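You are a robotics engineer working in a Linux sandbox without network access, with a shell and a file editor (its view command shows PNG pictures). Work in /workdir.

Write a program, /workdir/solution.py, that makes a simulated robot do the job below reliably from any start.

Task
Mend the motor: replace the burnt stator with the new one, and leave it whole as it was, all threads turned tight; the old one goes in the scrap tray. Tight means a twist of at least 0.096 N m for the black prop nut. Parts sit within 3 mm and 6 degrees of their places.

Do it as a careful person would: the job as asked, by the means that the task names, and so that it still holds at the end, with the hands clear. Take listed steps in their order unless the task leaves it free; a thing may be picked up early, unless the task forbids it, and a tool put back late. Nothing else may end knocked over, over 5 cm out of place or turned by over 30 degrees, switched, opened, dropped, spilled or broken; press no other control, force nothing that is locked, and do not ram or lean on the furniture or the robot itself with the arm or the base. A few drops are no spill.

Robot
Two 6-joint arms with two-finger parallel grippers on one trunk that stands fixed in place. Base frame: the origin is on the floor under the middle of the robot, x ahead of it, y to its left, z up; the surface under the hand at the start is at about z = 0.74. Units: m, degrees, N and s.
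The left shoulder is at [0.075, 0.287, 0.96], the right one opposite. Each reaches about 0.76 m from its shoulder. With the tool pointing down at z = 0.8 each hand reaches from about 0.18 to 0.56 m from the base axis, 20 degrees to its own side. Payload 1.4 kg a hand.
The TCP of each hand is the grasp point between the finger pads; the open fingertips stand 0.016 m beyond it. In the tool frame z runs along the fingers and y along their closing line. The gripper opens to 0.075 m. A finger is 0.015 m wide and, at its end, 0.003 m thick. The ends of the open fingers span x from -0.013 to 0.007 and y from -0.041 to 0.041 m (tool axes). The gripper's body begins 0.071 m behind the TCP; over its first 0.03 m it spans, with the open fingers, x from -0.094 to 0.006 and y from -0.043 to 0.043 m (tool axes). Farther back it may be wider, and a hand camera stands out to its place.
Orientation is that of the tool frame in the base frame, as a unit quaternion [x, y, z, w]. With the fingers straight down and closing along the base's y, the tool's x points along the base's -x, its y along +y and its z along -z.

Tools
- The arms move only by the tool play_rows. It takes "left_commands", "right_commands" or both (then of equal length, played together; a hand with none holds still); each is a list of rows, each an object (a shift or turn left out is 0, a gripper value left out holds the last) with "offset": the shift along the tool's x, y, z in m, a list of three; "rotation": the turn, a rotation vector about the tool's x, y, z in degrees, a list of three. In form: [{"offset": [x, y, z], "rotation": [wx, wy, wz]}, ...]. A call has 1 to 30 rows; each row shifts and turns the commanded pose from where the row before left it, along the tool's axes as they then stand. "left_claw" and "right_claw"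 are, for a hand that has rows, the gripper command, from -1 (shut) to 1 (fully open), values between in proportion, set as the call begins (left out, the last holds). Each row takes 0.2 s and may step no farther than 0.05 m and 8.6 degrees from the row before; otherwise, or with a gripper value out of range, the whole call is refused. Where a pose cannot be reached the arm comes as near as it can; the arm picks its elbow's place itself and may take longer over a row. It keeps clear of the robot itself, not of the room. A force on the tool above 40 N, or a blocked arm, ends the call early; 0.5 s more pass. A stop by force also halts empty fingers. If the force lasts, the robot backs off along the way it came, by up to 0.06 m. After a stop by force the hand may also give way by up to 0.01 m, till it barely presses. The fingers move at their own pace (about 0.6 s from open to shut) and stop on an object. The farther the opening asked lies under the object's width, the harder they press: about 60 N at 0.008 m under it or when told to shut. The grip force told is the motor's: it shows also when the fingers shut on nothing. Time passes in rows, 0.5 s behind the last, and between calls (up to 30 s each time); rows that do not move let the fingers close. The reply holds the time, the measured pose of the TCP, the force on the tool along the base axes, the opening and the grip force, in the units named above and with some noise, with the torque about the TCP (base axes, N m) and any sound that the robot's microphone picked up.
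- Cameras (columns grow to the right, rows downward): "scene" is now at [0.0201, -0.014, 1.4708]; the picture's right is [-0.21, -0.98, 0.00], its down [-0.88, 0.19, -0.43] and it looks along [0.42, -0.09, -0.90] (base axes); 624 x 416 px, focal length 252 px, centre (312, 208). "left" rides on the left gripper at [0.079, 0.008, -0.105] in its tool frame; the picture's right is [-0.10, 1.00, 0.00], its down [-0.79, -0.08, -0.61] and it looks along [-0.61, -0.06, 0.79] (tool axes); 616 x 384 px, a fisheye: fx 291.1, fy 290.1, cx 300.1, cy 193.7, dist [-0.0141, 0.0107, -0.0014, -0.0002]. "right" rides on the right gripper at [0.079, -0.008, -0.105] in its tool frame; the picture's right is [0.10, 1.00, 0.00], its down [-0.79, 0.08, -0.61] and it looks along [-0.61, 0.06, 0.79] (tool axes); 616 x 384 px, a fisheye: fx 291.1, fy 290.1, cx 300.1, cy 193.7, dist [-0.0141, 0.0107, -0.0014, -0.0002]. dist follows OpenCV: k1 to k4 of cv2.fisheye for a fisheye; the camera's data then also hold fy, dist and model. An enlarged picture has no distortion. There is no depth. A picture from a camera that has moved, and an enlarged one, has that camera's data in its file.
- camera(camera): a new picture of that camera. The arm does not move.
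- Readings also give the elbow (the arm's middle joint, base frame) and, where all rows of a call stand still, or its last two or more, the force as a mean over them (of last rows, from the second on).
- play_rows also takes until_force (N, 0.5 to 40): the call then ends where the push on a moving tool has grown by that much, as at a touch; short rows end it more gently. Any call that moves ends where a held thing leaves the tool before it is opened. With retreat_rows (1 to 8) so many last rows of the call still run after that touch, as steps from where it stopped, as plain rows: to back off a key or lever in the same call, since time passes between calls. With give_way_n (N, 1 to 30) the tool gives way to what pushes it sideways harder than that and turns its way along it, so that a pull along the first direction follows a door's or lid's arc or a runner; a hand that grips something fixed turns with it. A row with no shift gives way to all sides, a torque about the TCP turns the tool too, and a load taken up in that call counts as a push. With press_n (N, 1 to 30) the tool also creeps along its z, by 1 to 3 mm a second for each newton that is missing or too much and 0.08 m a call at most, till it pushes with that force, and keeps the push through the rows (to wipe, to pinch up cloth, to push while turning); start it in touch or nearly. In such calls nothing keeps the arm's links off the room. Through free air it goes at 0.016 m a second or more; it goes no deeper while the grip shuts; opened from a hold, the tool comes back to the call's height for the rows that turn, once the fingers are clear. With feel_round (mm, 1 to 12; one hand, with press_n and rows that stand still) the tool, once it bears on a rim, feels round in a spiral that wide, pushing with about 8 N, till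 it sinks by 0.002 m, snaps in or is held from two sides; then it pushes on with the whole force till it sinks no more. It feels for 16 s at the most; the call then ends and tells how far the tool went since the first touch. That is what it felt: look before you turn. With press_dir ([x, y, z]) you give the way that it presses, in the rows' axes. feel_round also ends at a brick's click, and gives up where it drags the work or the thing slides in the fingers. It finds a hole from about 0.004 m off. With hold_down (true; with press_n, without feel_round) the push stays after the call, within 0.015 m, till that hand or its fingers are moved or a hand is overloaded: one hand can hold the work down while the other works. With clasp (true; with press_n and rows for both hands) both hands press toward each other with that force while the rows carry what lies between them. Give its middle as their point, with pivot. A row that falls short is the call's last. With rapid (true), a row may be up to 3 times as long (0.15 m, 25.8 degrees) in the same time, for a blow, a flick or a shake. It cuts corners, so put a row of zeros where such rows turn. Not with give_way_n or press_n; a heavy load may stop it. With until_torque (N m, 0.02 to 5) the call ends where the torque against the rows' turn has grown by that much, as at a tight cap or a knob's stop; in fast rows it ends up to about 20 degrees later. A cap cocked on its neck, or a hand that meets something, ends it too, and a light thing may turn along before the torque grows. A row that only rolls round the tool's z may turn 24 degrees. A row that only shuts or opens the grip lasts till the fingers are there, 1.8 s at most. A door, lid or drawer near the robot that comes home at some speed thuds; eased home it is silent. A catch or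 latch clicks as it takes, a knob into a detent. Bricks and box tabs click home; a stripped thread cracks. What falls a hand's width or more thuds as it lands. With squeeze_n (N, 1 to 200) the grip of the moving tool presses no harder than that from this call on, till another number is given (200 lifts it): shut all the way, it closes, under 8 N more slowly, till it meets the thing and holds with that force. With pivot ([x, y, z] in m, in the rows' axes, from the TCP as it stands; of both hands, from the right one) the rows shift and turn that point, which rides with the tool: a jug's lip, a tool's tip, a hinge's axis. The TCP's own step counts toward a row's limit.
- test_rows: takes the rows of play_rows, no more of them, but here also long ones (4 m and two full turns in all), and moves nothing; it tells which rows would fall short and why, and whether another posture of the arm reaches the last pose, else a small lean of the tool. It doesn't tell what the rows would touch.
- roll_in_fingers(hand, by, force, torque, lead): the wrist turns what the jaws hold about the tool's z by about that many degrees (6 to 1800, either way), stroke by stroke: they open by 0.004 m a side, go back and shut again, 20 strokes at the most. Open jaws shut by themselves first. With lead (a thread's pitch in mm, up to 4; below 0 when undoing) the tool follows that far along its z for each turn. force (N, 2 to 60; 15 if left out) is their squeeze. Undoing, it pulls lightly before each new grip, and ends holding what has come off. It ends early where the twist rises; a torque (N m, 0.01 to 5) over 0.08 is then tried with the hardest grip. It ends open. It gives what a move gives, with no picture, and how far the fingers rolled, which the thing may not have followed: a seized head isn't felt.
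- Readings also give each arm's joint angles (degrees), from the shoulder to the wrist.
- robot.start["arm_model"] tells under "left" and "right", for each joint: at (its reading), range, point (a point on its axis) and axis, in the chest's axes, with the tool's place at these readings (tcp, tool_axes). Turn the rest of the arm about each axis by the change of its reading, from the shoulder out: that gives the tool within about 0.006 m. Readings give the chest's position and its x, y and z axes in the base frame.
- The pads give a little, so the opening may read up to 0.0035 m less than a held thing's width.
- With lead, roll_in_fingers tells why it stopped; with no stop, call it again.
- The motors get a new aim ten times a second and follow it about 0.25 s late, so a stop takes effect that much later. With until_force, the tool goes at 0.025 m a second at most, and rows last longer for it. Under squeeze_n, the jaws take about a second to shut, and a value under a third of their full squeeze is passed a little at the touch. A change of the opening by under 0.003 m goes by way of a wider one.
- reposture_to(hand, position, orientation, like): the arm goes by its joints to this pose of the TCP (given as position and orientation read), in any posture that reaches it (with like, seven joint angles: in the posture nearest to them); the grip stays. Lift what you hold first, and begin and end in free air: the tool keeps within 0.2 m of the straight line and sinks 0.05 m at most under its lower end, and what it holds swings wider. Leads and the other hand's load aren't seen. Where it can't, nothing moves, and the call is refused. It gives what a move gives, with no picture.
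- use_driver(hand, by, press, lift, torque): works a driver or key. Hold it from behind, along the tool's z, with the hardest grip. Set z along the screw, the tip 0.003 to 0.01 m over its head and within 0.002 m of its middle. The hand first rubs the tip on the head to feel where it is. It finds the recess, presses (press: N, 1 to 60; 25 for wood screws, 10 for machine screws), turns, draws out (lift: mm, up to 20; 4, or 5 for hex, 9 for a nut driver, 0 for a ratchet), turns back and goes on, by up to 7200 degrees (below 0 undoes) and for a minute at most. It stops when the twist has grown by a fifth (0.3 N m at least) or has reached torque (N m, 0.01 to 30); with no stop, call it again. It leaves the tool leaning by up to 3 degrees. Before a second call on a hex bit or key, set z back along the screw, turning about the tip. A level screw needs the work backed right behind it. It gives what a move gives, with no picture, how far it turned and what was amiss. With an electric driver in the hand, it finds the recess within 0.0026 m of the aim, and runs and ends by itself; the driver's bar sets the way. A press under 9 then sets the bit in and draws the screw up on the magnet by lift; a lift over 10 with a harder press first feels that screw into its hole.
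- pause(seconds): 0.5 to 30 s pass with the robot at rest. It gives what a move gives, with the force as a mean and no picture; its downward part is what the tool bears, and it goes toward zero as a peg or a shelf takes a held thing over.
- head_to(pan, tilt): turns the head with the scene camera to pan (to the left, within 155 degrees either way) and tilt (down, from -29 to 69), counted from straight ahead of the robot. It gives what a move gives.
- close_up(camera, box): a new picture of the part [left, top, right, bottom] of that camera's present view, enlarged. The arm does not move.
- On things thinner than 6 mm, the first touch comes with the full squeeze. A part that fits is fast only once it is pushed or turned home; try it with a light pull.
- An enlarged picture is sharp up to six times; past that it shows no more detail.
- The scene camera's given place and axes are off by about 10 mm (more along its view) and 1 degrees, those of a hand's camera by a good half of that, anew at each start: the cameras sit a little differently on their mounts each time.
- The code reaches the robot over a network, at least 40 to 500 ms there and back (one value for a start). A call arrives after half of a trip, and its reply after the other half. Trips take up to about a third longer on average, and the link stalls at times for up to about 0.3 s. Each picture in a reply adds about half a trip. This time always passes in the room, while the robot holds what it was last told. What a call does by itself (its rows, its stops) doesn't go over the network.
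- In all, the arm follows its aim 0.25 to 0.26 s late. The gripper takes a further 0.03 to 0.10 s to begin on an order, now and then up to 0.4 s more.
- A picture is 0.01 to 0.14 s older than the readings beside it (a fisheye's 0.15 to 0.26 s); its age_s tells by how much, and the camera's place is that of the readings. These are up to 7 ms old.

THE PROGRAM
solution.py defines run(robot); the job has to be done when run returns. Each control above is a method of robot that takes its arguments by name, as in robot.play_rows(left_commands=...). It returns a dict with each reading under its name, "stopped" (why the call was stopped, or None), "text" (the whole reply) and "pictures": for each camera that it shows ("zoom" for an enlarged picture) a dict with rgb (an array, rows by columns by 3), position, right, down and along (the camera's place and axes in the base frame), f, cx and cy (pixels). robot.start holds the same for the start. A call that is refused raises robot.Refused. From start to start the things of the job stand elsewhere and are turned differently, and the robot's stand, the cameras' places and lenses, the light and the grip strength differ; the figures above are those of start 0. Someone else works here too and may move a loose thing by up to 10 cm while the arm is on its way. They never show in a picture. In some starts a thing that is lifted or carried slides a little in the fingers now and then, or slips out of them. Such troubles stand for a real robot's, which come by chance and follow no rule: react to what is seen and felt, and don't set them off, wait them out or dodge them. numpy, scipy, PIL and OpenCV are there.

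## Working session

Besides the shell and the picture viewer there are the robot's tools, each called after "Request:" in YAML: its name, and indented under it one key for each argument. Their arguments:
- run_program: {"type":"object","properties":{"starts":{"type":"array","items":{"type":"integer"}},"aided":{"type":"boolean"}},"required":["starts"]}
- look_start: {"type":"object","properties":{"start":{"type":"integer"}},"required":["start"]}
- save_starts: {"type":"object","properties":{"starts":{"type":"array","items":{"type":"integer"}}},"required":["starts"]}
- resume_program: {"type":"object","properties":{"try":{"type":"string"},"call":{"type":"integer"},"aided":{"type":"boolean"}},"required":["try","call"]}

Start 0 reads:
t: 0.0
left_position: [0.2587, 0.0855, 1.0115]
left_orientation: [0.004, 1.0, -0.005, 0.0]
left_contact_force: [0.3, -0.2, -0.8]
left_wrist_torque: [0.03, 0.03, 0.0]
left_gripper_width: 0.075
left_gripper_force: 0.0
left_joint angles: [41.3, 11.4, 0.0, 84.9, 83.3, 89.5, 40.8]
left_elbow: [0.1141, 0.252, 1.219]
right_position: [0.3146, -0.2388, 1.0113]
right_orientation: [-0.005, 1.0, 0.004, 0.003]
right_contact_force: [-0.6, -0.2, 0.4]
right_wrist_torque: [0.03, -0.01, 0.01]
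right_gripper_width: 0.075
right_gripper_force: 0.0
right_joint angles: [11.4, 7.2, 0.0, 89.8, 82.7, 89.5, 10.8]
right_elbow: [0.1121, -0.289, 1.222]
chest position: [0.0, -0.0001, 0.96]
chest axes: [[1.0, 0.0002, 0.0], [-0.0002, 1.0, 0.0], [0.0, 0.0, 1.0]]
head pan, tilt: [-12.0, 64.6]
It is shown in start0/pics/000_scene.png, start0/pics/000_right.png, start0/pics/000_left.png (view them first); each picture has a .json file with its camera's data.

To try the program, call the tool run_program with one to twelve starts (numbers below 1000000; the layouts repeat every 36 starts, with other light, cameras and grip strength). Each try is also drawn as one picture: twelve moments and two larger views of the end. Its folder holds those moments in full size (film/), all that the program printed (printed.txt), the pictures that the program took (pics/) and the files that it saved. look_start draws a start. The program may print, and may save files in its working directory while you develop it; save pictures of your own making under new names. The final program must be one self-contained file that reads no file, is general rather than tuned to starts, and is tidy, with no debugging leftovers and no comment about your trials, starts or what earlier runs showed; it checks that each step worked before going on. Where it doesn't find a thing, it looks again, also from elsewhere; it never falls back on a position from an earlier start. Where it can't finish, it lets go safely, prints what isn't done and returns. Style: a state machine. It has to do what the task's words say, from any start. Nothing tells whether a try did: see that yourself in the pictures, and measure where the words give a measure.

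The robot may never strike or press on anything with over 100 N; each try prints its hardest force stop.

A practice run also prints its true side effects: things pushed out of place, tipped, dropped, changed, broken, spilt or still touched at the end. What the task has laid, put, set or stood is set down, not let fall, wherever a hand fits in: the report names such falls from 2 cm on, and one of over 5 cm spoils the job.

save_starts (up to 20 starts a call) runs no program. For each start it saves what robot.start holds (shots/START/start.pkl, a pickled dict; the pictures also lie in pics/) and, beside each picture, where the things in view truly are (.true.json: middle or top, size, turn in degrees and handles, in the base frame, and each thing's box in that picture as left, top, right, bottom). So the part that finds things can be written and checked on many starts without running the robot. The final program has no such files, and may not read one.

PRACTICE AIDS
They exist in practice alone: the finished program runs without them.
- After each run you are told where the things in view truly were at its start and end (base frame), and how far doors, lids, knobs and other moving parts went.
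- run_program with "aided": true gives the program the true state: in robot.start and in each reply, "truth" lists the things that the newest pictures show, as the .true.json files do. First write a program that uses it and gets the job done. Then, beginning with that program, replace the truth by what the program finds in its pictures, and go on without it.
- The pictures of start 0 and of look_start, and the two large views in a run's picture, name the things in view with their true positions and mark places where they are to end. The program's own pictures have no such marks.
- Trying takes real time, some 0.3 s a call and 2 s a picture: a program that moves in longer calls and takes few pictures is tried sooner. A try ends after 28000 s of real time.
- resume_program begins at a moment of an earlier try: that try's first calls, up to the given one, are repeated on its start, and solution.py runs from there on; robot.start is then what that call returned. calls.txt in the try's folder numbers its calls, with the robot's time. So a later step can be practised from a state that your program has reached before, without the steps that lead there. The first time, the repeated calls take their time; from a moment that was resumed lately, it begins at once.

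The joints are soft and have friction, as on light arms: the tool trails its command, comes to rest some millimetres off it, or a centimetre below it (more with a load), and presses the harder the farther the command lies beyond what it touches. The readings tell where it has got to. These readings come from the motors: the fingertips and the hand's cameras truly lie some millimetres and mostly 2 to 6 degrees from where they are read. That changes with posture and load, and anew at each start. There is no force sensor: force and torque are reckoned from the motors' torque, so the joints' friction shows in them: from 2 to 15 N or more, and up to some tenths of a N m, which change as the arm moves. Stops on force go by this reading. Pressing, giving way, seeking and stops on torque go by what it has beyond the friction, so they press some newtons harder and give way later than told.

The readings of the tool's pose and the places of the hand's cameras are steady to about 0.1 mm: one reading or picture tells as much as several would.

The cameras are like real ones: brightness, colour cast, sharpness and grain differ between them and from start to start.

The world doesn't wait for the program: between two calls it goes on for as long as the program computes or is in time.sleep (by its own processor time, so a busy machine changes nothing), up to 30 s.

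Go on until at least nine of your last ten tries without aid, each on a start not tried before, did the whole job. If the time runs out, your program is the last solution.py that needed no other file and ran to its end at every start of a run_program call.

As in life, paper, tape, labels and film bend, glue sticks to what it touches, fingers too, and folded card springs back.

```bash
cd /workdir; ls -laR . | head -50; cat start0/pics/*.json; nproc; free -g; python3 -V
```

```text
.:
total 16
drwxr-xr-x  4 agent agent 4096 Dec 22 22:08 .
drwxr-xr-x 22 root  root  4096 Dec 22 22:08 ..
drwxr-xr-x  2 agent agent 4096 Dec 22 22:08 pics
drwxr-xr-x  3 agent agent 4096 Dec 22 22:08 start0

./pics:
total 8
drwxr-xr-x 2 agent agent 4096 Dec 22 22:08 .
drwxr-xr-x 4 agent agent 4096 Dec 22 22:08 ..

./start0:
total 12
drwxr-xr-x 3 agent agent 4096 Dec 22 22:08 .
drwxr-xr-x 4 agent agent 4096 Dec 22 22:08 ..
drwxr-xr-x 2 agent agent 4096 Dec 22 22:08 pics

./start0/pics:
total 1028
drwxr-xr-x 2 agent agent   4096 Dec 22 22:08 .
drwxr-xr-x 3 agent agent   4096 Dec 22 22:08 ..
-rw-r--r-- 1 agent agent    276 Jan  1  1970 000_left.json
-rw-r--r-- 1 agent agent 294136 Jan  1  1970 000_left.png
-rw-r--r-- 1 agent agent    275 Jan  1  1970 000_right.json
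-rw-r--r-- 1 agent agent 300893 Jan  1  1970 000_right.png
-rw-r--r-- 1 agent agent    197 Jan  1  1970 000_scene.json
-rw-r--r-- 1 agent agent 430536 Jan  1  1970 000_scene.png
{"position": [0.1785, 0.0955, 1.1151], "right": [0.1056, 0.9943, -0.012], "down": [0.7865, -0.0761, 0.6128], "along": [0.6085, -0.0742, -0.7901], "f": 291.1, "cx": 300.1, "cy": 193.7, "fy": 290.1, "dist": [-0.0141, 0.0107, -0.0014, -0.0002], "model": "fisheye", "age_s": 0.18}{"position": [0.2348, -0.248, 1.1157], "right": [-0.1085, 0.994, 0.0079], "down": [0.7827, 0.0806, 0.6171], "along": [0.6127, 0.0732, -0.7869], "f": 291.1, "cx": 300.1, "cy": 193.7, "fy": 290.1, "dist": [-0.0141, 0.0107, -0.0014, -0.0002], "model": "fisheye", "age_s": 0.217}{"position": [0.0201, -0.014, 1.4708], "right": [-0.208, -0.9781, 0.0], "down": [-0.8838, 0.188, -0.4284], "along": [0.4191, -0.0891, -0.9036], "f": 252.5, "cx": 312.0, "cy": 208.0, "age_s": 0.116}2
               total        used        free      shared  buff/cache   available
Mem:               3           0           3           0           0           3
Swap:              0           0           0
Python 3.13.15
```

View /workdir/start0/pics/000_scene.png

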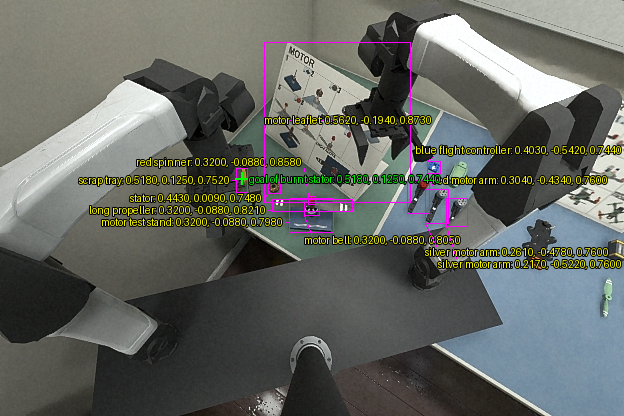

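View /workdir/start0/pics/000_right.png

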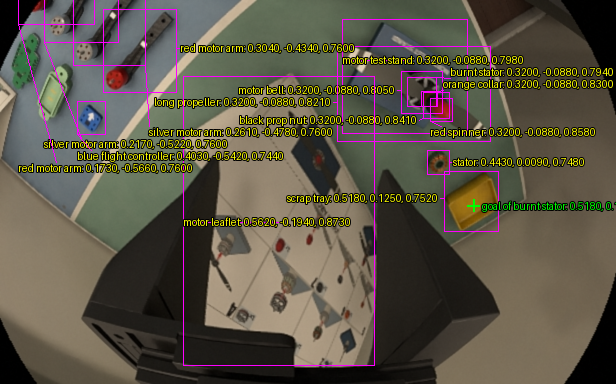

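View /workdir/start0/pics/000_left.png

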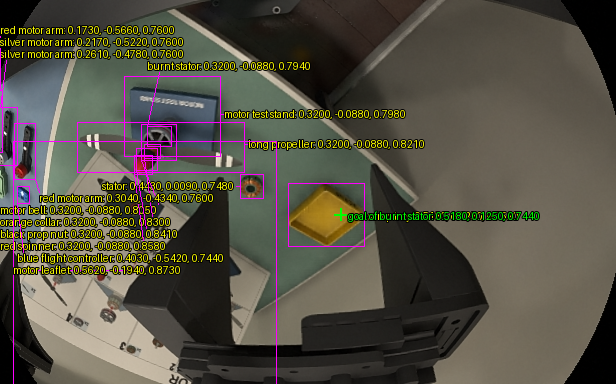

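Request:
save_starts:
  starts: [0,1,2,3,4,5,6,7,8,9,10,11,12,13,14,15,16,17]

```text
shots/0: start.pkl, pics/000_scene.true.json, pics/000_right.true.json, pics/000_left.true.json
shots/1: start.pkl, pics/000_scene.true.json, pics/000_right.true.json, pics/000_left.true.json
shots/2: start.pkl, pics/000_scene.true.json, pics/000_right.true.json, pics/000_left.true.json
shots/3: start.pkl, pics/000_scene.true.json, pics/000_right.true.json, pics/000_left.true.json
shots/4: start.pkl, pics/000_scene.true.json, pics/000_right.true.json, pics/000_left.true.json
shots/5: start.pkl, pics/000_scene.true.json, pics/000_right.true.json, pics/000_left.true.json
shots/6: start.pkl, pics/000_scene.true.json, pics/000_right.true.json, pics/000_left.true.json
shots/7: start.pkl, pics/000_scene.true.json, pics/000_right.true.json, pics/000_left.true.json
shots/8: start.pkl, pics/000_scene.true.json, pics/000_right.true.json, pics/000_left.true.json
shots/9: start.pkl, pics/000_scene.true.json, pics/000_right.true.json, pics/000_left.true.json
shots/10: start.pkl, pics/000_scene.true.json, pics/000_right.true.json, pics/000_left.true.json
shots/11: start.pkl, pics/000_scene.true.json, pics/000_right.true.json, pics/000_left.true.json
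shots/12: start.pkl, pics/000_scene.true.json, pics/000_right.true.json, pics/000_left.true.json
shots/13: start.pkl, pics/000_scene.true.json, pics/000_right.true.json, pics/000_left.true.json
shots/14: start.pkl, pics/000_scene.true.json, pics/000_right.true.json, pics/000_left.true.json
shots/15: start.pkl, pics/000_scene.true.json, pics/000_right.true.json, pics/000_left.true.json
shots/16: start.pkl, pics/000_scene.true.json, pics/000_right.true.json, pics/000_left.true.json
shots/17: start.pkl, pics/000_scene.true.json, pics/000_right.true.json, pics/000_left.true.json
```

```bash
cd /workdir; ls shots/0/pics; cat shots/0/pics/000_left.true.json; echo; python3 -c "
import pickle,numpy as np
d=pickle.load(open('shots/0/start.pkl','rb'))
for k,v in d.items():
    if k=='pictures':
        for c,p in v.items(): print(c,{a:(b if a!='rgb' else b.shape) for a,b in p.items()})
    else: print(k,repr(v))
"; pip list 2>/dev/null; which gcc g++ cc
```

```text
000_left.json
000_left.png
000_left.true.json
000_right.json
000_right.png
000_right.true.json
000_scene.json
000_scene.png
000_scene.true.json
{"time_s": 0.0, "things": [{"name": "motor test stand", "centre": [0.32, -0.088, 0.798], "size": [0.13, 0.1, 0.116], "yaw": -108.0, "tilt": 0, "foot_top_z": [0.74, 0.856], "box": [124, 76, 220, 156]}, {"name": "stator", "centre": [0.443, 0.009, 0.748], "size": [0.035, 0.035, 0.016], "yaw": 133.0, "tilt": 0, "foot_top_z": [0.74, 0.756], "box": [240, 174, 263, 198]}, {"name": "motor bell", "centre": [0.32, -0.088, 0.805], "size": [0.042, 0.042, 0.022], "yaw": -108.0, "tilt": 0, "foot_top_z": [0.794, 0.816], "box": [141, 124, 176, 160]}, {"name": "long propeller", "centre": [0.32, -0.088, 0.821], "size": [0.025, 0.23, 0.01], "yaw": -18.0, "tilt": 0, "foot_top_z": [0.816, 0.826],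 "box": [77, 122, 244, 172]}, {"name": "orange collar", "centre": [0.32, -0.088, 0.83], "size": [0.019, 0.019, 0.009], "yaw": -108.0, "tilt": 0, "foot_top_z": [0.826, 0.835], "box": [144, 144, 160, 158]}, {"name": "black prop nut", "centre": [0.32, -0.088, 0.841], "size": [0.024, 0.024, 0.012], "yaw": -108.0, "tilt": 0, "foot_top_z": [0.835, 0.847], "box": [136, 148, 157, 170]}, {"name": "red spinner", "centre": [0.32, -0.088, 0.858], "size": [0.018, 0.018, 0.02], "yaw": -108.0, "tilt": 0, "foot_top_z": [0.848, 0.868], "box": [134, 155, 152, 174]}, {"name": "burnt stator", "centre": [0.32, -0.088, 0.794], "size": [0.035, 0.035, 0.016], "yaw": -108.0, "tilt": 0, "foot_top_z": [0.786, 0.802], "box": [147, 126, 171, 146]}, {"name": "scrap", "top": [0.518, 0.125, 0.744], "size": [0.09, 0.09], "yaw": -135.0}, {"name": "motor leaflet", "centre": [0.562, -0.194, 0.873], "size": [0.42, 0.193, 0.265], "yaw": -145.0, "tilt": 0, "foot_top_z": [0.74, 1.005], "box": [13, 141, 276, 401]}, {"name": "red motor arm", "centre": [0.304, -0.434, 0.76], "size": [0.121, 0.03, 0.041], "yaw": -45.0, "tilt": 0, "foot_top_z": [0.74, 0.781], "box": [14, 123, 35, 179]}, {"name": "silver motor arm", "centre": [0.261, -0.478, 0.76], "size": [0.121, 0.03, 0.041], "yaw": -45.0, "tilt": 0, "foot_top_z": [0.74, 0.781], "box": [-5, 107, 17, 165]}, {"name": "scrap tray", "centre": [0.518, 0.125, 0.752], "size": [0.096, 0.096, 0.024], "yaw": -135.0, "tilt": 0, "foot_top_z": [0.74, 0.764], "box": [288, 183, 364, 246]}, {"name": "silver motor arm", "centre": [0.217, -0.522, 0.76], "size": [0.121, 0.03, 0.041], "yaw": -45.0, "tilt": 0, "foot_top_z": [0.74, 0.781], "box": [-23, 90, 2, 152]}, {"name": "blue flight controller", "centre": [0.403, -0.542, 0.744], "size": [0.034, 0.034, 0.008], "yaw": -135.0, "tilt":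 0, "foot_top_z": [0.74, 0.748], "box": [17, 186, 29, 203]}, {"name": "red motor arm", "centre": [0.173, -0.566, 0.76], "size": [0.121, 0.03, 0.041], "yaw": -45.0, "tilt": 0, "foot_top_z": [0.74, 0.781], "box": [-25, 114, -20, 132]}]}
stopped None
text 't: 0.0\nleft_position: [0.2587, 0.0855, 1.0115]\nleft_orientation: [0.004, 1.0, -0.005, 0.0]\nleft_contact_force: [0.3, -0.2, -0.8]\nleft_wrist_torque: [0.03, 0.03, 0.0]\nleft_gripper_width: 0.075\nleft_gripper_force: 0.0\nleft_joint angles: [41.3, 11.4, 0.0, 84.9, 83.3, 89.5, 40.8]\nleft_elbow: [0.1141, 0.252, 1.219]\nright_position: [0.3146, -0.2388, 1.0113]\nright_orientation: [-0.005, 1.0, 0.004, 0.003]\nright_contact_force: [-0.6, -0.2, 0.4]\nright_wrist_torque: [0.03, -0.01, 0.01]\nright_gripper_width: 0.075\nright_gripper_force: 0.0\nright_joint angles: [11.4, 7.2, 0.0, 89.8, 82.7, 89.5, 10.8]\nright_elbow: [0.1121, -0.289, 1.222]\nchest position: [0.0, -0.0001, 0.96]\nchest axes: [[1.0, 0.0002, 0.0], [-0.0002, 1.0, 0.0], [0.0, 0.0, 1.0]]\nhead pan, tilt: [-12.0, 64.6]'
t 0.0
left_position [0.2587, 0.0855, 1.0115]
left_orientation [0.004, 1.0, -0.005, 0.0]
left_contact_force [0.3, -0.2, -0.8]
left_wrist_torque [0.03, 0.03, 0.0]
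left_gripper_width 0.075
left_gripper_force 0.0
left_joint angles [41.3, 11.4, 0.0, 84.9, 83.3, 89.5, 40.8]
left_elbow [0.1141, 0.252, 1.219]
right_position [0.3146, -0.2388, 1.0113]
right_orientation [-0.005, 1.0, 0.004, 0.003]
right_contact_force [-0.6, -0.2, 0.4]
right_wrist_torque [0.03, -0.01, 0.01]
right_gripper_width 0.075
right_gripper_force 0.0
right_joint angles [11.4, 7.2, 0.0, 89.8, 82.7, 89.5, 10.8]
right_elbow [0.1121, -0.289, 1.222]
chest position [0.0, -0.0001, 0.96]
chest axes [[1.0, 0.0002, 0.0], [-0.0002, 1.0, 0.0], [0.0, 0.0, 1.0]]
head pan, tilt [-12.0, 64.6]
scene {'position': array([ 0.0201, -0.014 ,  1.4708]), 'right': array([-0.208 , -0.9781,  0.    ]), 'down': array([-0.8838,  0.188 , -0.4284]), 'along': array([ 0.4191, -0.0891, -0.9036]), 'f': 252.5, 'cx': 312.0, 'cy': 208.0, 'age_s': 0.116, 'rgb': (416, 624, 3)}
right {'position': array([ 0.2348, -0.248 ,  1.1157]), 'right': array([-0.1085,  0.994 ,  0.0079]), 'down': array([0.7827, 0.0806, 0.6171]), 'along': array([ 0.6127,  0.0732, -0.7869]), 'f': 291.1, 'cx': 300.1, 'cy': 193.7, 'fy': 290.1, 'dist': array([-0.0141,  0.0107, -0.0014, -0.0002]), 'model': 'fisheye', 'age_s': 0.217, 'rgb': (384, 616, 3)}
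left {'position': array([0.1785, 0.0955, 1.1151]), 'right': array([ 0.1056,  0.9943, -0.012 ]), 'down': array([ 0.7865, -0.0761,  0.6128]), 'along': array([ 0.6085, -0.0742, -0.7901]), 'f': 291.1, 'cx': 300.1, 'cy': 193.7, 'fy': 290.1, 'dist': array([-0.0141,  0.0107, -0.0014, -0.0002]), 'model': 'fisheye', 'age_s': 0.18, 'rgb': (384, 616, 3)}
arm_model {'left': {'at': [41.26, 11.42, 0.0, 84.86, 83.33, 89.48, 40.77], 'range': [[-148.0, 173.0], [-88.0, 118.0], [0.0, 0.0], [2.0, 175.0], [-88.0, 88.0], [2.0, 178.0], [-118.0, 118.0]], 'point': [[0.06, 0.3, -0.0409], [0.075, 0.2868, 0.0], [0.075, 0.2868, 0.0], [0.1143, 0.2523, 0.2588], [0.3023, 0.0874, 0.2916], [0.3324, 0.0611, 0.2179], [0.3027, 0.0867, 0.1823]], 'axis': [[0.0, 0.0, -1.0], [0.6594, 0.7518, 0.0], [0.0, 0.0, 0.0], [0.6594, 0.7518, 0.0], [0.6594, 0.7518, 0.0], [0.7517, -0.6594, 0.0069], [0.0008, 0.0113, 0.9999]], 'slides': [False, False, False, False, False, False, False], 'tcp': [0.2586, 0.0856, 0.0514], 'tool_axes': [[-1.0, 0.0085, 0.0007], [0.0085, 0.9999, -0.0113], [-0.0008, -0.0113, -0.9999]]}, 'right': {'at': [11.43, 7.16, 0.0, 89.82, 82.66, 89.53, 10.79], 'range': [[-148.0, 173.0], [-88.0, 118.0], [0.0, 0.0], [2.0, 175.0], [-88.0, 88.0], [2.0, 178.0], [-118.0, 118.0]], 'point': [[0.06, -0.3, -0.0409], [0.0796, -0.296, 0.0], [0.0796, -0.296, 0.0], [0.1119, -0.2895, 0.2619], [0.3574, -0.2399, 0.2917], [0.3965, -0.232, 0.218], [0.358, -0.2395, 0.1824]], 'axis': [[0.0, 0.0, 1.0], [-0.1981, 0.9802, 0.0], [0.0, 0.0, 0.0], [-0.1981, 0.9802, 0.0], [-0.1981, 0.9802, 0.0], [-0.9802, -0.1981, -0.0063], [0.0045, 0.0093, -0.9999]], 'slides': [False, False, False, False, False, False, False], 'tcp': [0.3146, -0.2387, 0.0512], 'tool_axes': [[-0.9999, -0.0111, -0.0046], [-0.0111, 0.9999, 0.0093], [0.0045, 0.0093, -0.9999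]]}}which: no gcc in (/usr/local/sbin:/usr/local/bin:/usr/sbin:/usr/bin:/sbin:/bin)
which: no g++ in (/usr/local/sbin:/usr/local/bin:/usr/sbin:/usr/bin:/sbin:/bin)
which: no cc in (/usr/local/sbin:/usr/local/bin:/usr/sbin:/usr/bin:/sbin:/bin)
```

Request:
save_starts:
  starts: [18,19,20,21,22,23,24,25,26,27,28,29,30,31,32,33,34,35]

```text
shots/18: start.pkl, pics/000_scene.true.json, pics/000_right.true.json, pics/000_left.true.json
shots/19: start.pkl, pics/000_scene.true.json, pics/000_right.true.json, pics/000_left.true.json
shots/20: start.pkl, pics/000_scene.true.json, pics/000_right.true.json, pics/000_left.true.json
shots/21: start.pkl, pics/000_scene.true.json, pics/000_right.true.json, pics/000_left.true.json
shots/22: start.pkl, pics/000_scene.true.json, pics/000_right.true.json, pics/000_left.true.json
shots/23: start.pkl, pics/000_scene.true.json, pics/000_right.true.json, pics/000_left.true.json
shots/24: start.pkl, pics/000_scene.true.json, pics/000_right.true.json, pics/000_left.true.json
shots/25: start.pkl, pics/000_scene.true.json, pics/000_right.true.json, pics/000_left.true.json
shots/26: start.pkl, pics/000_scene.true.json, pics/000_right.true.json, pics/000_left.true.json
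shots/27: start.pkl, pics/000_scene.true.json, pics/000_right.true.json, pics/000_left.true.json
shots/28: start.pkl, pics/000_scene.true.json, pics/000_right.true.json, pics/000_left.true.json
shots/29: start.pkl, pics/000_scene.true.json, pics/000_right.true.json, pics/000_left.true.json
shots/30: start.pkl, pics/000_scene.true.json, pics/000_right.true.json, pics/000_left.true.json
shots/31: start.pkl, pics/000_scene.true.json, pics/000_right.true.json, pics/000_left.true.json
shots/32: start.pkl, pics/000_scene.true.json, pics/000_right.true.json, pics/000_left.true.json
shots/33: start.pkl, pics/000_scene.true.json, pics/000_right.true.json, pics/000_left.true.json
shots/34: start.pkl, pics/000_scene.true.json, pics/000_right.true.json, pics/000_left.true.json
shots/35: start.pkl, pics/000_scene.true.json, pics/000_right.true.json, pics/000_left.true.json
```

```bash
cd /workdir; python3 -c "
import pickle,numpy as np,json,glob
import cv2,scipy;print(cv2.__version__,scipy.__version__,np.__version__)
for s in range(36):
    d=pickle.load(open(f'shots/{s}/start.pkl','rb'))
    T={}
    for f in glob.glob(f'shots/{s}/pics/*.true.json'):
        for t in json.load(open(f))['things']: T[t['name']]=t
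    print(s,'L',d['left_position'],'R',d['right_position'],d['head pan, tilt'],d['chest position'])
    for n,t in T.items():
        if any(k in n for k in ['stand','stator','scrap tray','propeller','leaflet']) : print('    ',n,t.get('centre'),t['size'],t['yaw'],t.get('foot_top_z'))
    print('    ',[n for n in T if not any(k in n for k in ['stand','stator','scrap','propeller','leaflet'])])
" > /tmp/o.txt; head -120 /tmp/o.txt
```

```text
4.12.0 1.16.1 2.3.5
0 L [0.2587, 0.0855, 1.0115] R [0.3146, -0.2388, 1.0113] [-12.0, 64.6] [0.0, -0.0001, 0.96]
     motor test stand [0.32, -0.088, 0.798] [0.13, 0.1, 0.116] -108.0 [0.74, 0.856]
     stator [0.443, 0.009, 0.748] [0.035, 0.035, 0.016] 133.0 [0.74, 0.756]
     long propeller [0.32, -0.088, 0.821] [0.025, 0.23, 0.01] -18.0 [0.816, 0.826]
     burnt stator [0.32, -0.088, 0.794] [0.035, 0.035, 0.016] -108.0 [0.786, 0.802]
     motor leaflet [0.562, -0.194, 0.873] [0.42, 0.193, 0.265] -145.0 [0.74, 1.005]
     scrap tray [0.518, 0.125, 0.752] [0.096, 0.096, 0.024] -135.0 [0.74, 0.764]
     ['motor bell', 'orange collar', 'black prop nut', 'red spinner', 'red motor arm', 'silver motor arm', 'blue flight controller']
1 L [0.3055, 0.137, 1.0111] R [0.2533, -0.1027, 1.0112] [-1.9, 59.1] [0.0, -0.0001, 0.9601]
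     motor test stand [0.439, -0.025, 0.798] [0.13, 0.1, 0.116] -91.0 [0.74, 0.856]
     stator [0.532, 0.074, 0.748] [0.035, 0.035, 0.016] -49.0 [0.74, 0.756]
     long propeller [0.439, -0.025, 0.821] [0.025, 0.23, 0.01] -1.0 [0.816, 0.826]
     burnt stator [0.439, -0.025, 0.794] [0.035, 0.035, 0.016] -91.0 [0.786, 0.802]
     scrap tray [0.589, 0.196, 0.752] [0.096, 0.096, 0.024] -135.0 [0.74, 0.764]
     motor leaflet [0.624, -0.224, 0.873] [0.42, 0.193, 0.265] -127.0 [0.74, 1.005]
     ['motor bell', 'orange collar', 'black prop nut', 'red spinner', 'red motor arm', 'silver motor arm']
2 L [0.3086, 0.2985, 1.0108] R [0.2955, -0.2641, 1.0106] [-22.7, 55.3] [0.0, 0.0001, 0.9601]
     motor test stand [0.346, -0.154, 0.798] [0.13, 0.1, 0.116] -146.0 [0.74, 0.856]
     stator [0.533, 0.093, 0.748] [0.035, 0.035, 0.016] -51.0 [0.74, 0.756]
     long propeller [0.346, -0.154, 0.821] [0.025, 0.23, 0.01] -56.0 [0.816, 0.826]
     burnt stator [0.346, -0.154, 0.794] [0.035, 0.035, 0.016] -146.0 [0.786, 0.802]
     motor leaflet [0.602, -0.252, 0.873] [0.42, 0.193, 0.265] -142.0 [0.74, 1.005]
     scrap tray [0.474, -0.011, 0.752] [0.096, 0.096, 0.024] -100.0 [0.74, 0.764]
     ['motor bell', 'orange collar', 'black prop nut', 'red spinner', 'red motor arm', 'silver motor arm', 'blue flight controller']
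3 L [0.2554, 0.0967, 1.0114] R [0.2553, -0.0999, 1.011] [-7.1, 61.6] [-0.0, -0.0001, 0.9599]
     motor test stand [0.447, -0.038, 0.798] [0.13, 0.1, 0.116] -147.0 [0.74, 0.856]
     stator [0.255, -0.132, 0.748] [0.035, 0.035, 0.016] 35.0 [0.74, 0.756]
     long propeller [0.447, -0.038, 0.821] [0.025, 0.23, 0.01] -57.0 [0.816, 0.826]
     burnt stator [0.447, -0.038, 0.794] [0.035, 0.035, 0.016] -147.0 [0.786, 0.802]
     motor leaflet [0.544, -0.24, 0.873] [0.42, 0.193, 0.265] -143.0 [0.74, 1.005]
     scrap tray [0.554, 0.09, 0.752] [0.096, 0.096, 0.024] -135.0 [0.74, 0.764]
     ['motor bell', 'orange collar', 'black prop nut', 'red spinner']
4 L [0.2711, 0.0473, 1.0112] R [0.3056, -0.2525, 1.0111] [-4.0, 57.6] [0.0001, -0.0001, 0.96]
     motor test stand [0.492, -0.136, 0.798] [0.13, 0.1, 0.116] -116.0 [0.74, 0.856]
     stator [0.376, -0.014, 0.748] [0.035, 0.035, 0.016] 26.0 [0.74, 0.756]
     long propeller [0.492, -0.136, 0.821] [0.025, 0.23, 0.01] -26.0 [0.816, 0.826]
     burnt stator [0.492, -0.136, 0.794] [0.035, 0.035, 0.016] -116.0 [0.786, 0.802]
     scrap tray [0.554, 0.09, 0.752] [0.096, 0.096, 0.024] -135.0 [0.74, 0.764]
     motor leaflet [0.648, -0.32, 0.873] [0.42, 0.193, 0.265] -122.0 [0.74, 1.005]
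     ['motor bell', 'orange collar', 'black prop nut', 'red spinner', 'red motor arm', 'silver motor arm', 'blue flight controller']
5 L [0.3023, 0.2452, 1.0104] R [0.2995, -0.2582, 1.0109] [-10.0, 61.2] [0.0, 0.0, 0.9602]
     motor test stand [0.342, -0.168, 0.798] [0.13, 0.1, 0.116] -132.0 [0.74, 0.856]
     stator [0.401, -0.006, 0.748] [0.035, 0.035, 0.016] 19.0 [0.74, 0.756]
     long propeller [0.342, -0.168, 0.821] [0.025, 0.23, 0.01] -42.0 [0.816, 0.826]
     burnt stator [0.342, -0.168, 0.794] [0.035, 0.035, 0.016] -132.0 [0.786, 0.802]
     motor leaflet [0.58, -0.313, 0.873] [0.42, 0.193, 0.265] -139.0 [0.74, 1.005]
     scrap tray [0.47, -0.09, 0.752] [0.096, 0.096, 0.024] -145.0 [0.74, 0.764]
     ['motor bell', 'orange collar', 'black prop nut', 'red spinner', 'red motor arm', 'silver motor arm']
6 L [0.3085, 0.2992, 1.0109] R [0.2978, -0.2566, 1.0115] [-27.9, 49.0] [-0.0001, -0.0, 0.9601]
     motor test stand [0.475, -0.211, 0.798] [0.13, 0.1, 0.116] -173.0 [0.74, 0.856]
     stator [0.519, 0.037, 0.748] [0.035, 0.035, 0.016] -133.0 [0.74, 0.756]
     long propeller [0.475, -0.211, 0.821] [0.025, 0.23, 0.01] -83.0 [0.816, 0.826]
     burnt stator [0.475, -0.211, 0.794] [0.035, 0.035, 0.016] -173.0 [0.786, 0.802]
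     ['motor bell', 'orange collar', 'black prop nut', 'red spinner', 'red motor arm', 'silver motor arm']
7 L [0.2731, 0.0295, 1.0113] R [0.3464, -0.2402, 1.0114] [-8.8, 60.7] [0.0, 0.0, 0.9599]
     motor test stand [0.435, -0.15, 0.798] [0.13, 0.1, 0.116] -142.0 [0.74, 0.856]
     stator [0.303, -0.102, 0.748] [0.035, 0.035, 0.016] 53.0 [0.74, 0.756]
     long propeller [0.435, -0.15, 0.821] [0.025, 0.23, 0.01] -52.0 [0.816, 0.826]
     burnt stator [0.435, -0.15, 0.794] [0.035, 0.035, 0.016] -142.0 [0.786, 0.802]
     scrap tray [0.347, -0.013, 0.752] [0.096, 0.096, 0.024] 139.0 [0.74, 0.764]
     motor leaflet [0.627, -0.279, 0.873] [0.42, 0.193, 0.265] -122.0 [0.74, 1.005]
     ['motor bell', 'orange collar', 'black prop nut', 'red spinner', 'red motor arm', 'silver motor arm', 'blue flight controller', 'green canopy']
8 L [0.2683, 0.0505, 1.0116] R [0.2962, -0.155, 1.0115] [4.8, 59.0] [-0.0001, -0.0, 0.96]
     motor test stand [0.428, -0.083, 0.798] [0.13, 0.1, 0.116] -136.0 [0.74, 0.856]
     stator [0.51, 0.033, 0.748] [0.035, 0.035, 0.016] 61.0 [0.74, 0.756]
     long propeller [0.428, -0.083, 0.821] [0.025, 0.23, 0.01] -46.0 [0.816, 0.826]
     burnt stator [0.428, -0.083, 0.794] [0.035, 0.035, 0.016] -136.0 [0.786, 0.802]
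     scrap tray [0.624, 0.09, 0.752] [0.096, 0.096, 0.024] -135.0 [0.74, 0.764]
     ['motor bell', 'orange collar', 'black prop nut', 'red spinner', 'red motor arm']
9 L [0.3013, 0.2428, 1.0102] R [0.2745, -0.285, 1.0107] [-11.2, 61.0] [0.0, -0.0, 0.9599]
     motor test stand [0.446, -0.219, 0.798] [0.13, 0.1, 0.116] -139.0 [0.74, 0.856]
     stator [0.295, -0.185, 0.748] [0.035, 0.035, 0.016] 155.0 [0.74, 0.756]
     long propeller [0.446, -0.219, 0.821] [0.025, 0.23, 0.01] -49.0 [0.816, 0.826]
     burnt stator [0.446, -0.219, 0.794] [0.035, 0.035, 0.016] -139.0 [0.786, 0.802]
     scrap tray [0.4, -0.064, 0.752] [0.096, 0.096, 0.024] -172.0 [0.74, 0.764]
     motor leaflet [0.662, -0.272, 0.873] [0.42, 0.193, 0.265] -136.0 [0.74, 1.005]
     ['motor bell', 'orange collar', 'black prop nut', 'red spinner', 'red motor arm', 'silver motor arm', 'blue flight controller']
10 L [0.2721, 0.0398, 1.0113] R [0.3081, -0.2477, 1.0109] [-9.9, 63.3] [0.0003, -0.0, 0.9599]
     motor test stand [0.386, -0.17, 0.798] [0.13, 0.1, 0.116] -177.0 [0.74, 0.856]
     stator [0.187, -0.264, 0.748] [0.035, 0.035, 0.016] -74.0 [0.74, 0.756]
     long propeller [0.386, -0.17, 0.821] [0.025, 0.23, 0.01] -87.0 [0.816, 0.826]
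     burnt stator [0.386, -0.17, 0.794] [0.035, 0.035, 0.016] -177.0 [0.786, 0.802]
     motor leaflet [0.535, -0.345, 0.873] [0.42, 0.193, 0.265] -134.0 [0.74, 1.005]
     scrap tray [0.483, 0.019, 0.752] [0.096, 0.096, 0.024] -135.0 [0.74, 0.764]
     ['motor bell', 'orange collar', 'black prop nut', 'red spinner', 'red motor arm', 'silver motor arm']
11 L [0.3013, 0.2431, 1.0097] R [0.2743, -0.2846, 1.0107] [-7.7, 60.3] [-0.0, -0.0001, 0.96]
     motor test stand [0.473, -0.195, 0.798] [0.13, 0.1, 0.116] -126.0 [0.74, 0.856]
     stator [0.304, -0.213, 0.748] [0.035, 0.035, 0.016] 7.0 [0.74, 0.756]
     long propeller [0.473, -0.195, 0.821] [0.025, 0.23, 0.01] -36.0 [0.816, 0.826]
     burnt stator [0.473, -0.195, 0.794] [0.035, 0.035, 0.016] -126.0 [0.786, 0.802]
     motor leaflet [0.573, -0.354, 0.873] [0.42, 0.193, 0.265] -137.0 [0.74, 1.005]
     scrap tray [0.406, -0.061, 0.752] [0.096, 0.096, 0.024] -27.0 [0.74, 0.764]
     ['motor bell', 'orange collar', 'black prop nut', 'red spinner', 'red motor arm', 'silver motor arm']
12 L [0.295, 0.1589, 1.011] R [0.2762, -0.4333, 1.0098] [2.6, 57.6] [-0.0001, 0.0002, 0.9602]
     motor test stand [0.428, 0.034, 0.798] [0.13, 0.1, 0.116] -137.0 [0.74, 0.856]
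     stator [0.665, 0.037, 0.748] [0.035, 0.035, 0.016] -81.0 [0.74, 0.756]
     long propeller [0.428, 0.034, 0.821] [0.025, 0.23, 0.01] -47.0 [0.816, 0.826]
     burnt stator [0.428, 0.034, 0.794] [0.035, 0.035, 0.016] -137.0 [0.786, 0.802]
     ['motor bell', 'orange collar', 'black prop nut', 'red spinner', 'silver motor arm', 'red motor arm', 'green canopy', 'green power board', 'blue flight controller']
13 L [0.3087, 0.2988, 1.0098] R [0.3165, -0.3051, 1.0111] [-15.7, 59.9] [-0.0001, 0.0, 0.96]
     motor test stand [0.399, -0.198, 0.798] [0.13, 0.1, 0.116] -95.0 [0.74, 0.856]
     stator [0.345, 0.002, 0.748] [0.035, 0.035, 0.016] -134.0 [0.74, 0.756]
     long propeller [0.399, -0.198, 0.821] [0.025, 0.23, 0.01] -5.0 [0.816, 0.826]
     burnt stator [0.399, -0.198, 0.794] [0.035, 0.035, 0.016] -95.0 [0.786, 0.802]
     scrap tray [0.479, -0.022, 0.752] [0.096, 0.096, 0.024] 94.0 [0.74, 0.764]
     motor leaflet [0.702, -0.248, 0.873] [0.42, 0.193, 0.265] -130.0 [0.74, 1.005]
     ['motor bell', 'orange collar', 'black prop nut', 'red spinner', 'red motor arm', 'silver motor arm', 'blue flight controller']
14 L [0.2734, 0.027, 1.0116] R [0.316, -0.2394, 1.0113] [-16.4, 61.5] [-0.0001, -0.0001, 0.9601]
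     motor test stand [0.381, -0.114, 0.798] [0.13, 0.1, 0.116] -112.0 [0.74, 0.856]
     stator [0.535, -0.154, 0.748] [0.035, 0.035, 0.016] -146.0 [0.74, 0.756]
     long propeller [0.381, -0.114, 0.821] [0.025, 0.23, 0.01] -22.0 [0.816, 0.826]
     burnt stator [0.381, -0.114, 0.794] [0.035, 0.035, 0.016] -112.0 [0.786, 0.802]
     motor leaflet [0.567, -0.366, 0.873] [0.42, 0.193, 0.265] -147.0 [0.74, 1.005]
     scrap tray [0.518, 0.055, 0.752] [0.096, 0.096, 0.024] -135.0 [0.74, 0.764]
     ['motor bell', 'orange collar', 'black prop nut', 'red spinner', 'red motor arm', 'silver motor arm']
15 L [0.3083, 0.2989, 1.0105] R [0.3256, -0.2931, 1.0109] [-18.5, 64.2] [0.0, 0.0, 0.9602]
     motor test stand [0.399, -0.233, 0.798] [0.13, 0.1, 0.116] -107.0 [0.74, 0.856]
     stator [0.445, -0.023, 0.748] [0.035, 0.035, 0.016] 81.0 [0.74, 0.756]
     long propeller [0.399, -0.233, 0.821] [0.025, 0.23, 0.01] -17.0 [0.816, 0.826]
```

```bash
cd /workdir; mkdir -p dev; cat > dev/lay.py <<'E'
import pickle,numpy as np,json,glob
def load(s):
    d=pickle.load(open(f'/workdir/shots/{s}/start.pkl','rb'))
    T={}
    for f in glob.glob(f'/workdir/shots/{s}/pics/*.true.json'):
        for t in json.load(open(f))['things']:
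            n=t['name']
            if n in T and T[n].get('centre')!=t.get('centre'): n=n+str(t.get('centre'))
            T[n]=t
    return d,T
if __name__=='__main__':
  for s in range(36):
    d,T=load(s)
    f=lambda n:('%6.3f %6.3f %5d'%(*T[n]['centre'][:2],T[n]['yaw']) if n in T else ' '*19)
    print('%2d'%s,'|',f('motor test stand'),'|',f('stator'),'|',f('scrap tray'),'|',f('motor leaflet'),'|',T['long propeller']['yaw']-T['motor test stand']['yaw'],T['motor test stand']['foot_top_z'])
E
python3 dev/lay.py; python3 -c "
import sys;sys.path.insert(0,'dev')
from lay import *
from PIL import Image
for k in range(2):
  im=Image.new('RGB',(624*3,416*3))
  for i in range(9):
    d,T=load(k*9+i); im.paste(Image.fromarray(d['pictures']['scene']['rgb']),(624*(i%3),416*(i//3)))
  im.save(f'/tmp/m{k}.png')
"
```

```text
 0 |  0.320 -0.088  -108 |  0.443  0.009   133 |  0.518  0.125  -135 |  0.562 -0.194  -145 | 90.0 [0.74, 0.856]
 1 |  0.439 -0.025   -91 |  0.532  0.074   -49 |  0.589  0.196  -135 |  0.624 -0.224  -127 | 90.0 [0.74, 0.856]
 2 |  0.346 -0.154  -146 |  0.533  0.093   -51 |  0.474 -0.011  -100 |  0.602 -0.252  -142 | 90.0 [0.74, 0.856]
 3 |  0.447 -0.038  -147 |  0.255 -0.132    35 |  0.554  0.090  -135 |  0.544 -0.240  -143 | 90.0 [0.74, 0.856]
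 4 |  0.492 -0.136  -116 |  0.376 -0.014    26 |  0.554  0.090  -135 |  0.648 -0.320  -122 | 90.0 [0.74, 0.856]
 5 |  0.342 -0.168  -132 |  0.401 -0.006    19 |  0.470 -0.090  -145 |  0.580 -0.313  -139 | 90.0 [0.74, 0.856]
 6 |  0.475 -0.211  -173 |  0.519  0.037  -133 |                     |                     | 90.0 [0.74, 0.856]
 7 |  0.435 -0.150  -142 |  0.303 -0.102    53 |  0.347 -0.013   139 |  0.627 -0.279  -122 | 90.0 [0.74, 0.856]
 8 |  0.428 -0.083  -136 |  0.510  0.033    61 |  0.624  0.090  -135 |                     | 90.0 [0.74, 0.856]
 9 |  0.446 -0.219  -139 |  0.295 -0.185   155 |  0.400 -0.064  -172 |  0.662 -0.272  -136 | 90.0 [0.74, 0.856]
10 |  0.386 -0.170  -177 |  0.187 -0.264   -74 |  0.483  0.019  -135 |  0.535 -0.345  -134 | 90.0 [0.74, 0.856]
11 |  0.473 -0.195  -126 |  0.304 -0.213     7 |  0.406 -0.061   -27 |  0.573 -0.354  -137 | 90.0 [0.74, 0.856]
12 |  0.428  0.034  -137 |  0.665  0.037   -81 |                     |                     | 90.0 [0.74, 0.856]
13 |  0.399 -0.198   -95 |  0.345  0.002  -134 |  0.479 -0.022    94 |  0.702 -0.248  -130 | 90.0 [0.74, 0.856]
14 |  0.381 -0.114  -112 |  0.535 -0.154  -146 |  0.518  0.055  -135 |  0.567 -0.366  -147 | 90.0 [0.74, 0.856]
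15 |  0.399 -0.233  -107 |  0.445 -0.023    81 |                     |  0.609 -0.378  -138 | 90.0 [0.74, 0.856]
16 |  0.410 -0.144  -151 |  0.282 -0.113    45 |  0.483  0.019  -135 |  0.603 -0.366  -129 | 90.0 [0.74, 0.856]
17 |  0.537 -0.213   174 |  0.408 -0.154    39 |  0.608 -0.055   -54 |                     | -270.0 [0.74, 0.856]
18 |  0.411 -0.035   169 |  0.246 -0.109    23 |  0.518  0.125  -135 |  0.559 -0.243  -129 | -270.0 [0.74, 0.856]
19 |  0.434 -0.021  -179 |  0.556 -0.070    98 |  0.554  0.090  -135 |                     | 90.0 [0.74, 0.856]
20 |  0.440 -0.105  -139 |  0.277 -0.204   -43 |  0.518  0.055  -135 |  0.576 -0.347  -114 | 90.0 [0.74, 0.856]
21 |  0.419 -0.088   168 |  0.325 -0.215  -110 |  0.554  0.019  -135 |  0.595 -0.287  -137 | -270.0 [0.74, 0.856]
22 |  0.482 -0.080  -111 |  0.388  0.042  -158 |                     |  0.656 -0.217  -135 | 90.0 [0.74, 0.856]
23 |  0.349 -0.085   -97 |  0.467 -0.148  -104 |  0.483  0.019  -135 |  0.540 -0.311  -128 | 90.0 [0.74, 0.856]
24 |  0.400 -0.145  -115 |  0.235 -0.132    54 |  0.483  0.019  -135 |  0.615 -0.303  -134 | 90.0 [0.74, 0.856]
25 |  0.407  0.060   -74 |  0.369  0.311  -113 |  0.225  0.181  -141 |  0.647  0.209  -107 | 90.0 [0.74, 0.856]
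26 |  0.394 -0.062   178 |  0.272 -0.119   -82 |  0.518  0.055  -135 |  0.579 -0.235  -143 | -270.0 [0.74, 0.856]
27 |  0.433 -0.272  -142 |  0.272 -0.223    97 |  0.518 -0.105   -92 |                     | 90.0 [0.74, 0.856]
28 |  0.450 -0.143  -105 |  0.544 -0.016   -62 |  0.589  0.125  -135 |  0.634 -0.271  -143 | 90.0 [0.74, 0.856]
29 |  0.377  0.022  -157 |  0.220 -0.090   -84 |  0.518  0.125  -135 |  0.645 -0.210  -114 | 90.0 [0.74, 0.856]
30 |  0.393 -0.142  -164 |  0.224 -0.145  -124 |  0.483  0.019  -135 |  0.505 -0.409  -120 | 90.0 [0.74, 0.856]
31 |  0.384 -0.109  -139 |  0.256 -0.047    43 |  0.518  0.125  -135 |  0.561 -0.251  -121 | 90.0 [0.74, 0.856]
32 |  0.487 -0.088  -157 |  0.408 -0.204    41 |  0.554  0.090  -135 |  0.598 -0.252  -132 | 90.0 [0.74, 0.856]
33 |  0.445 -0.113  -110 |  0.700 -0.057   149 |                     |                     | 90.0 [0.74, 0.856]
34 |  0.449 -0.199   -79 |  0.434 -0.032   -23 |                     |                     | 90.0 [0.74, 0.856]
35 |  0.403 -0.187  -162 |  0.356  0.016   -52 |  0.483  0.019  -135 |  0.616 -0.320  -122 | 90.0 [0.74, 0.856]
```

View /tmp/m0.png

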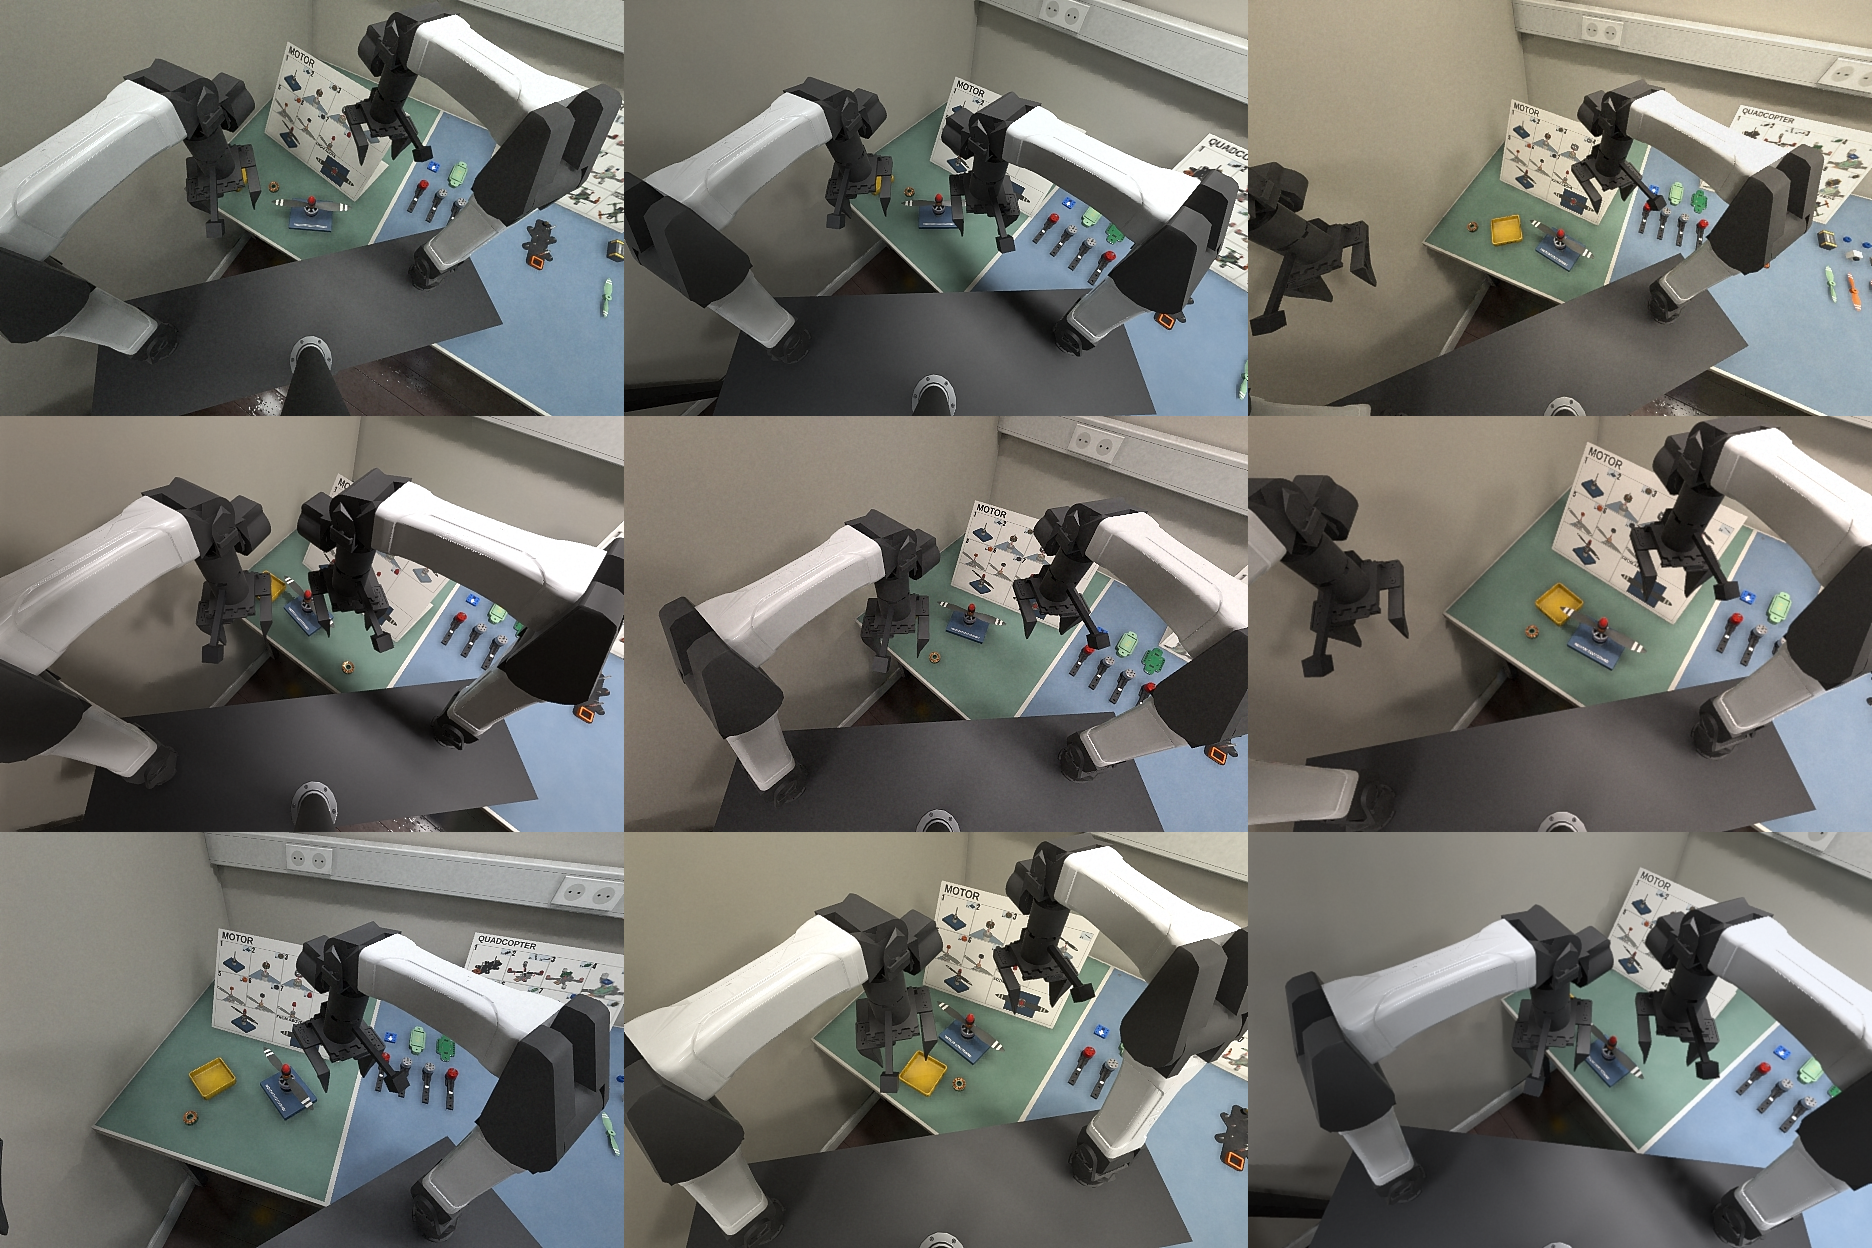

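```bash
cd /workdir; cat > solution.py <<'E'
import numpy as np
from scipy.spatial.transform import Rotation as Rot
def run(robot):
    s=robot.start
    print(s.get('truth'))
    r=robot.play_rows(right_commands=[{"offset":[0.01,-0.03,0]}]*7+[{"offset":[0,0,0]}]*2)
    print(r['text']); print(list(r.keys()), list(r['pictures']))
    r=robot.camera(camera='scene')
    print(r['text'])
    for box in ([245,95,400,225],[250,95,330,160],[310,100,390,165],[248,140,328,205],[305,150,385,225],[275,210,355,280],[210,205,280,255]):
        r=robot.close_up(camera='scene',box=box)
        print({k:(v if k!='rgb' else v.shape) for k,v in r['pictures']['zoom'].items()})
    print(r['text'])
E
```

```text
(no output)
```

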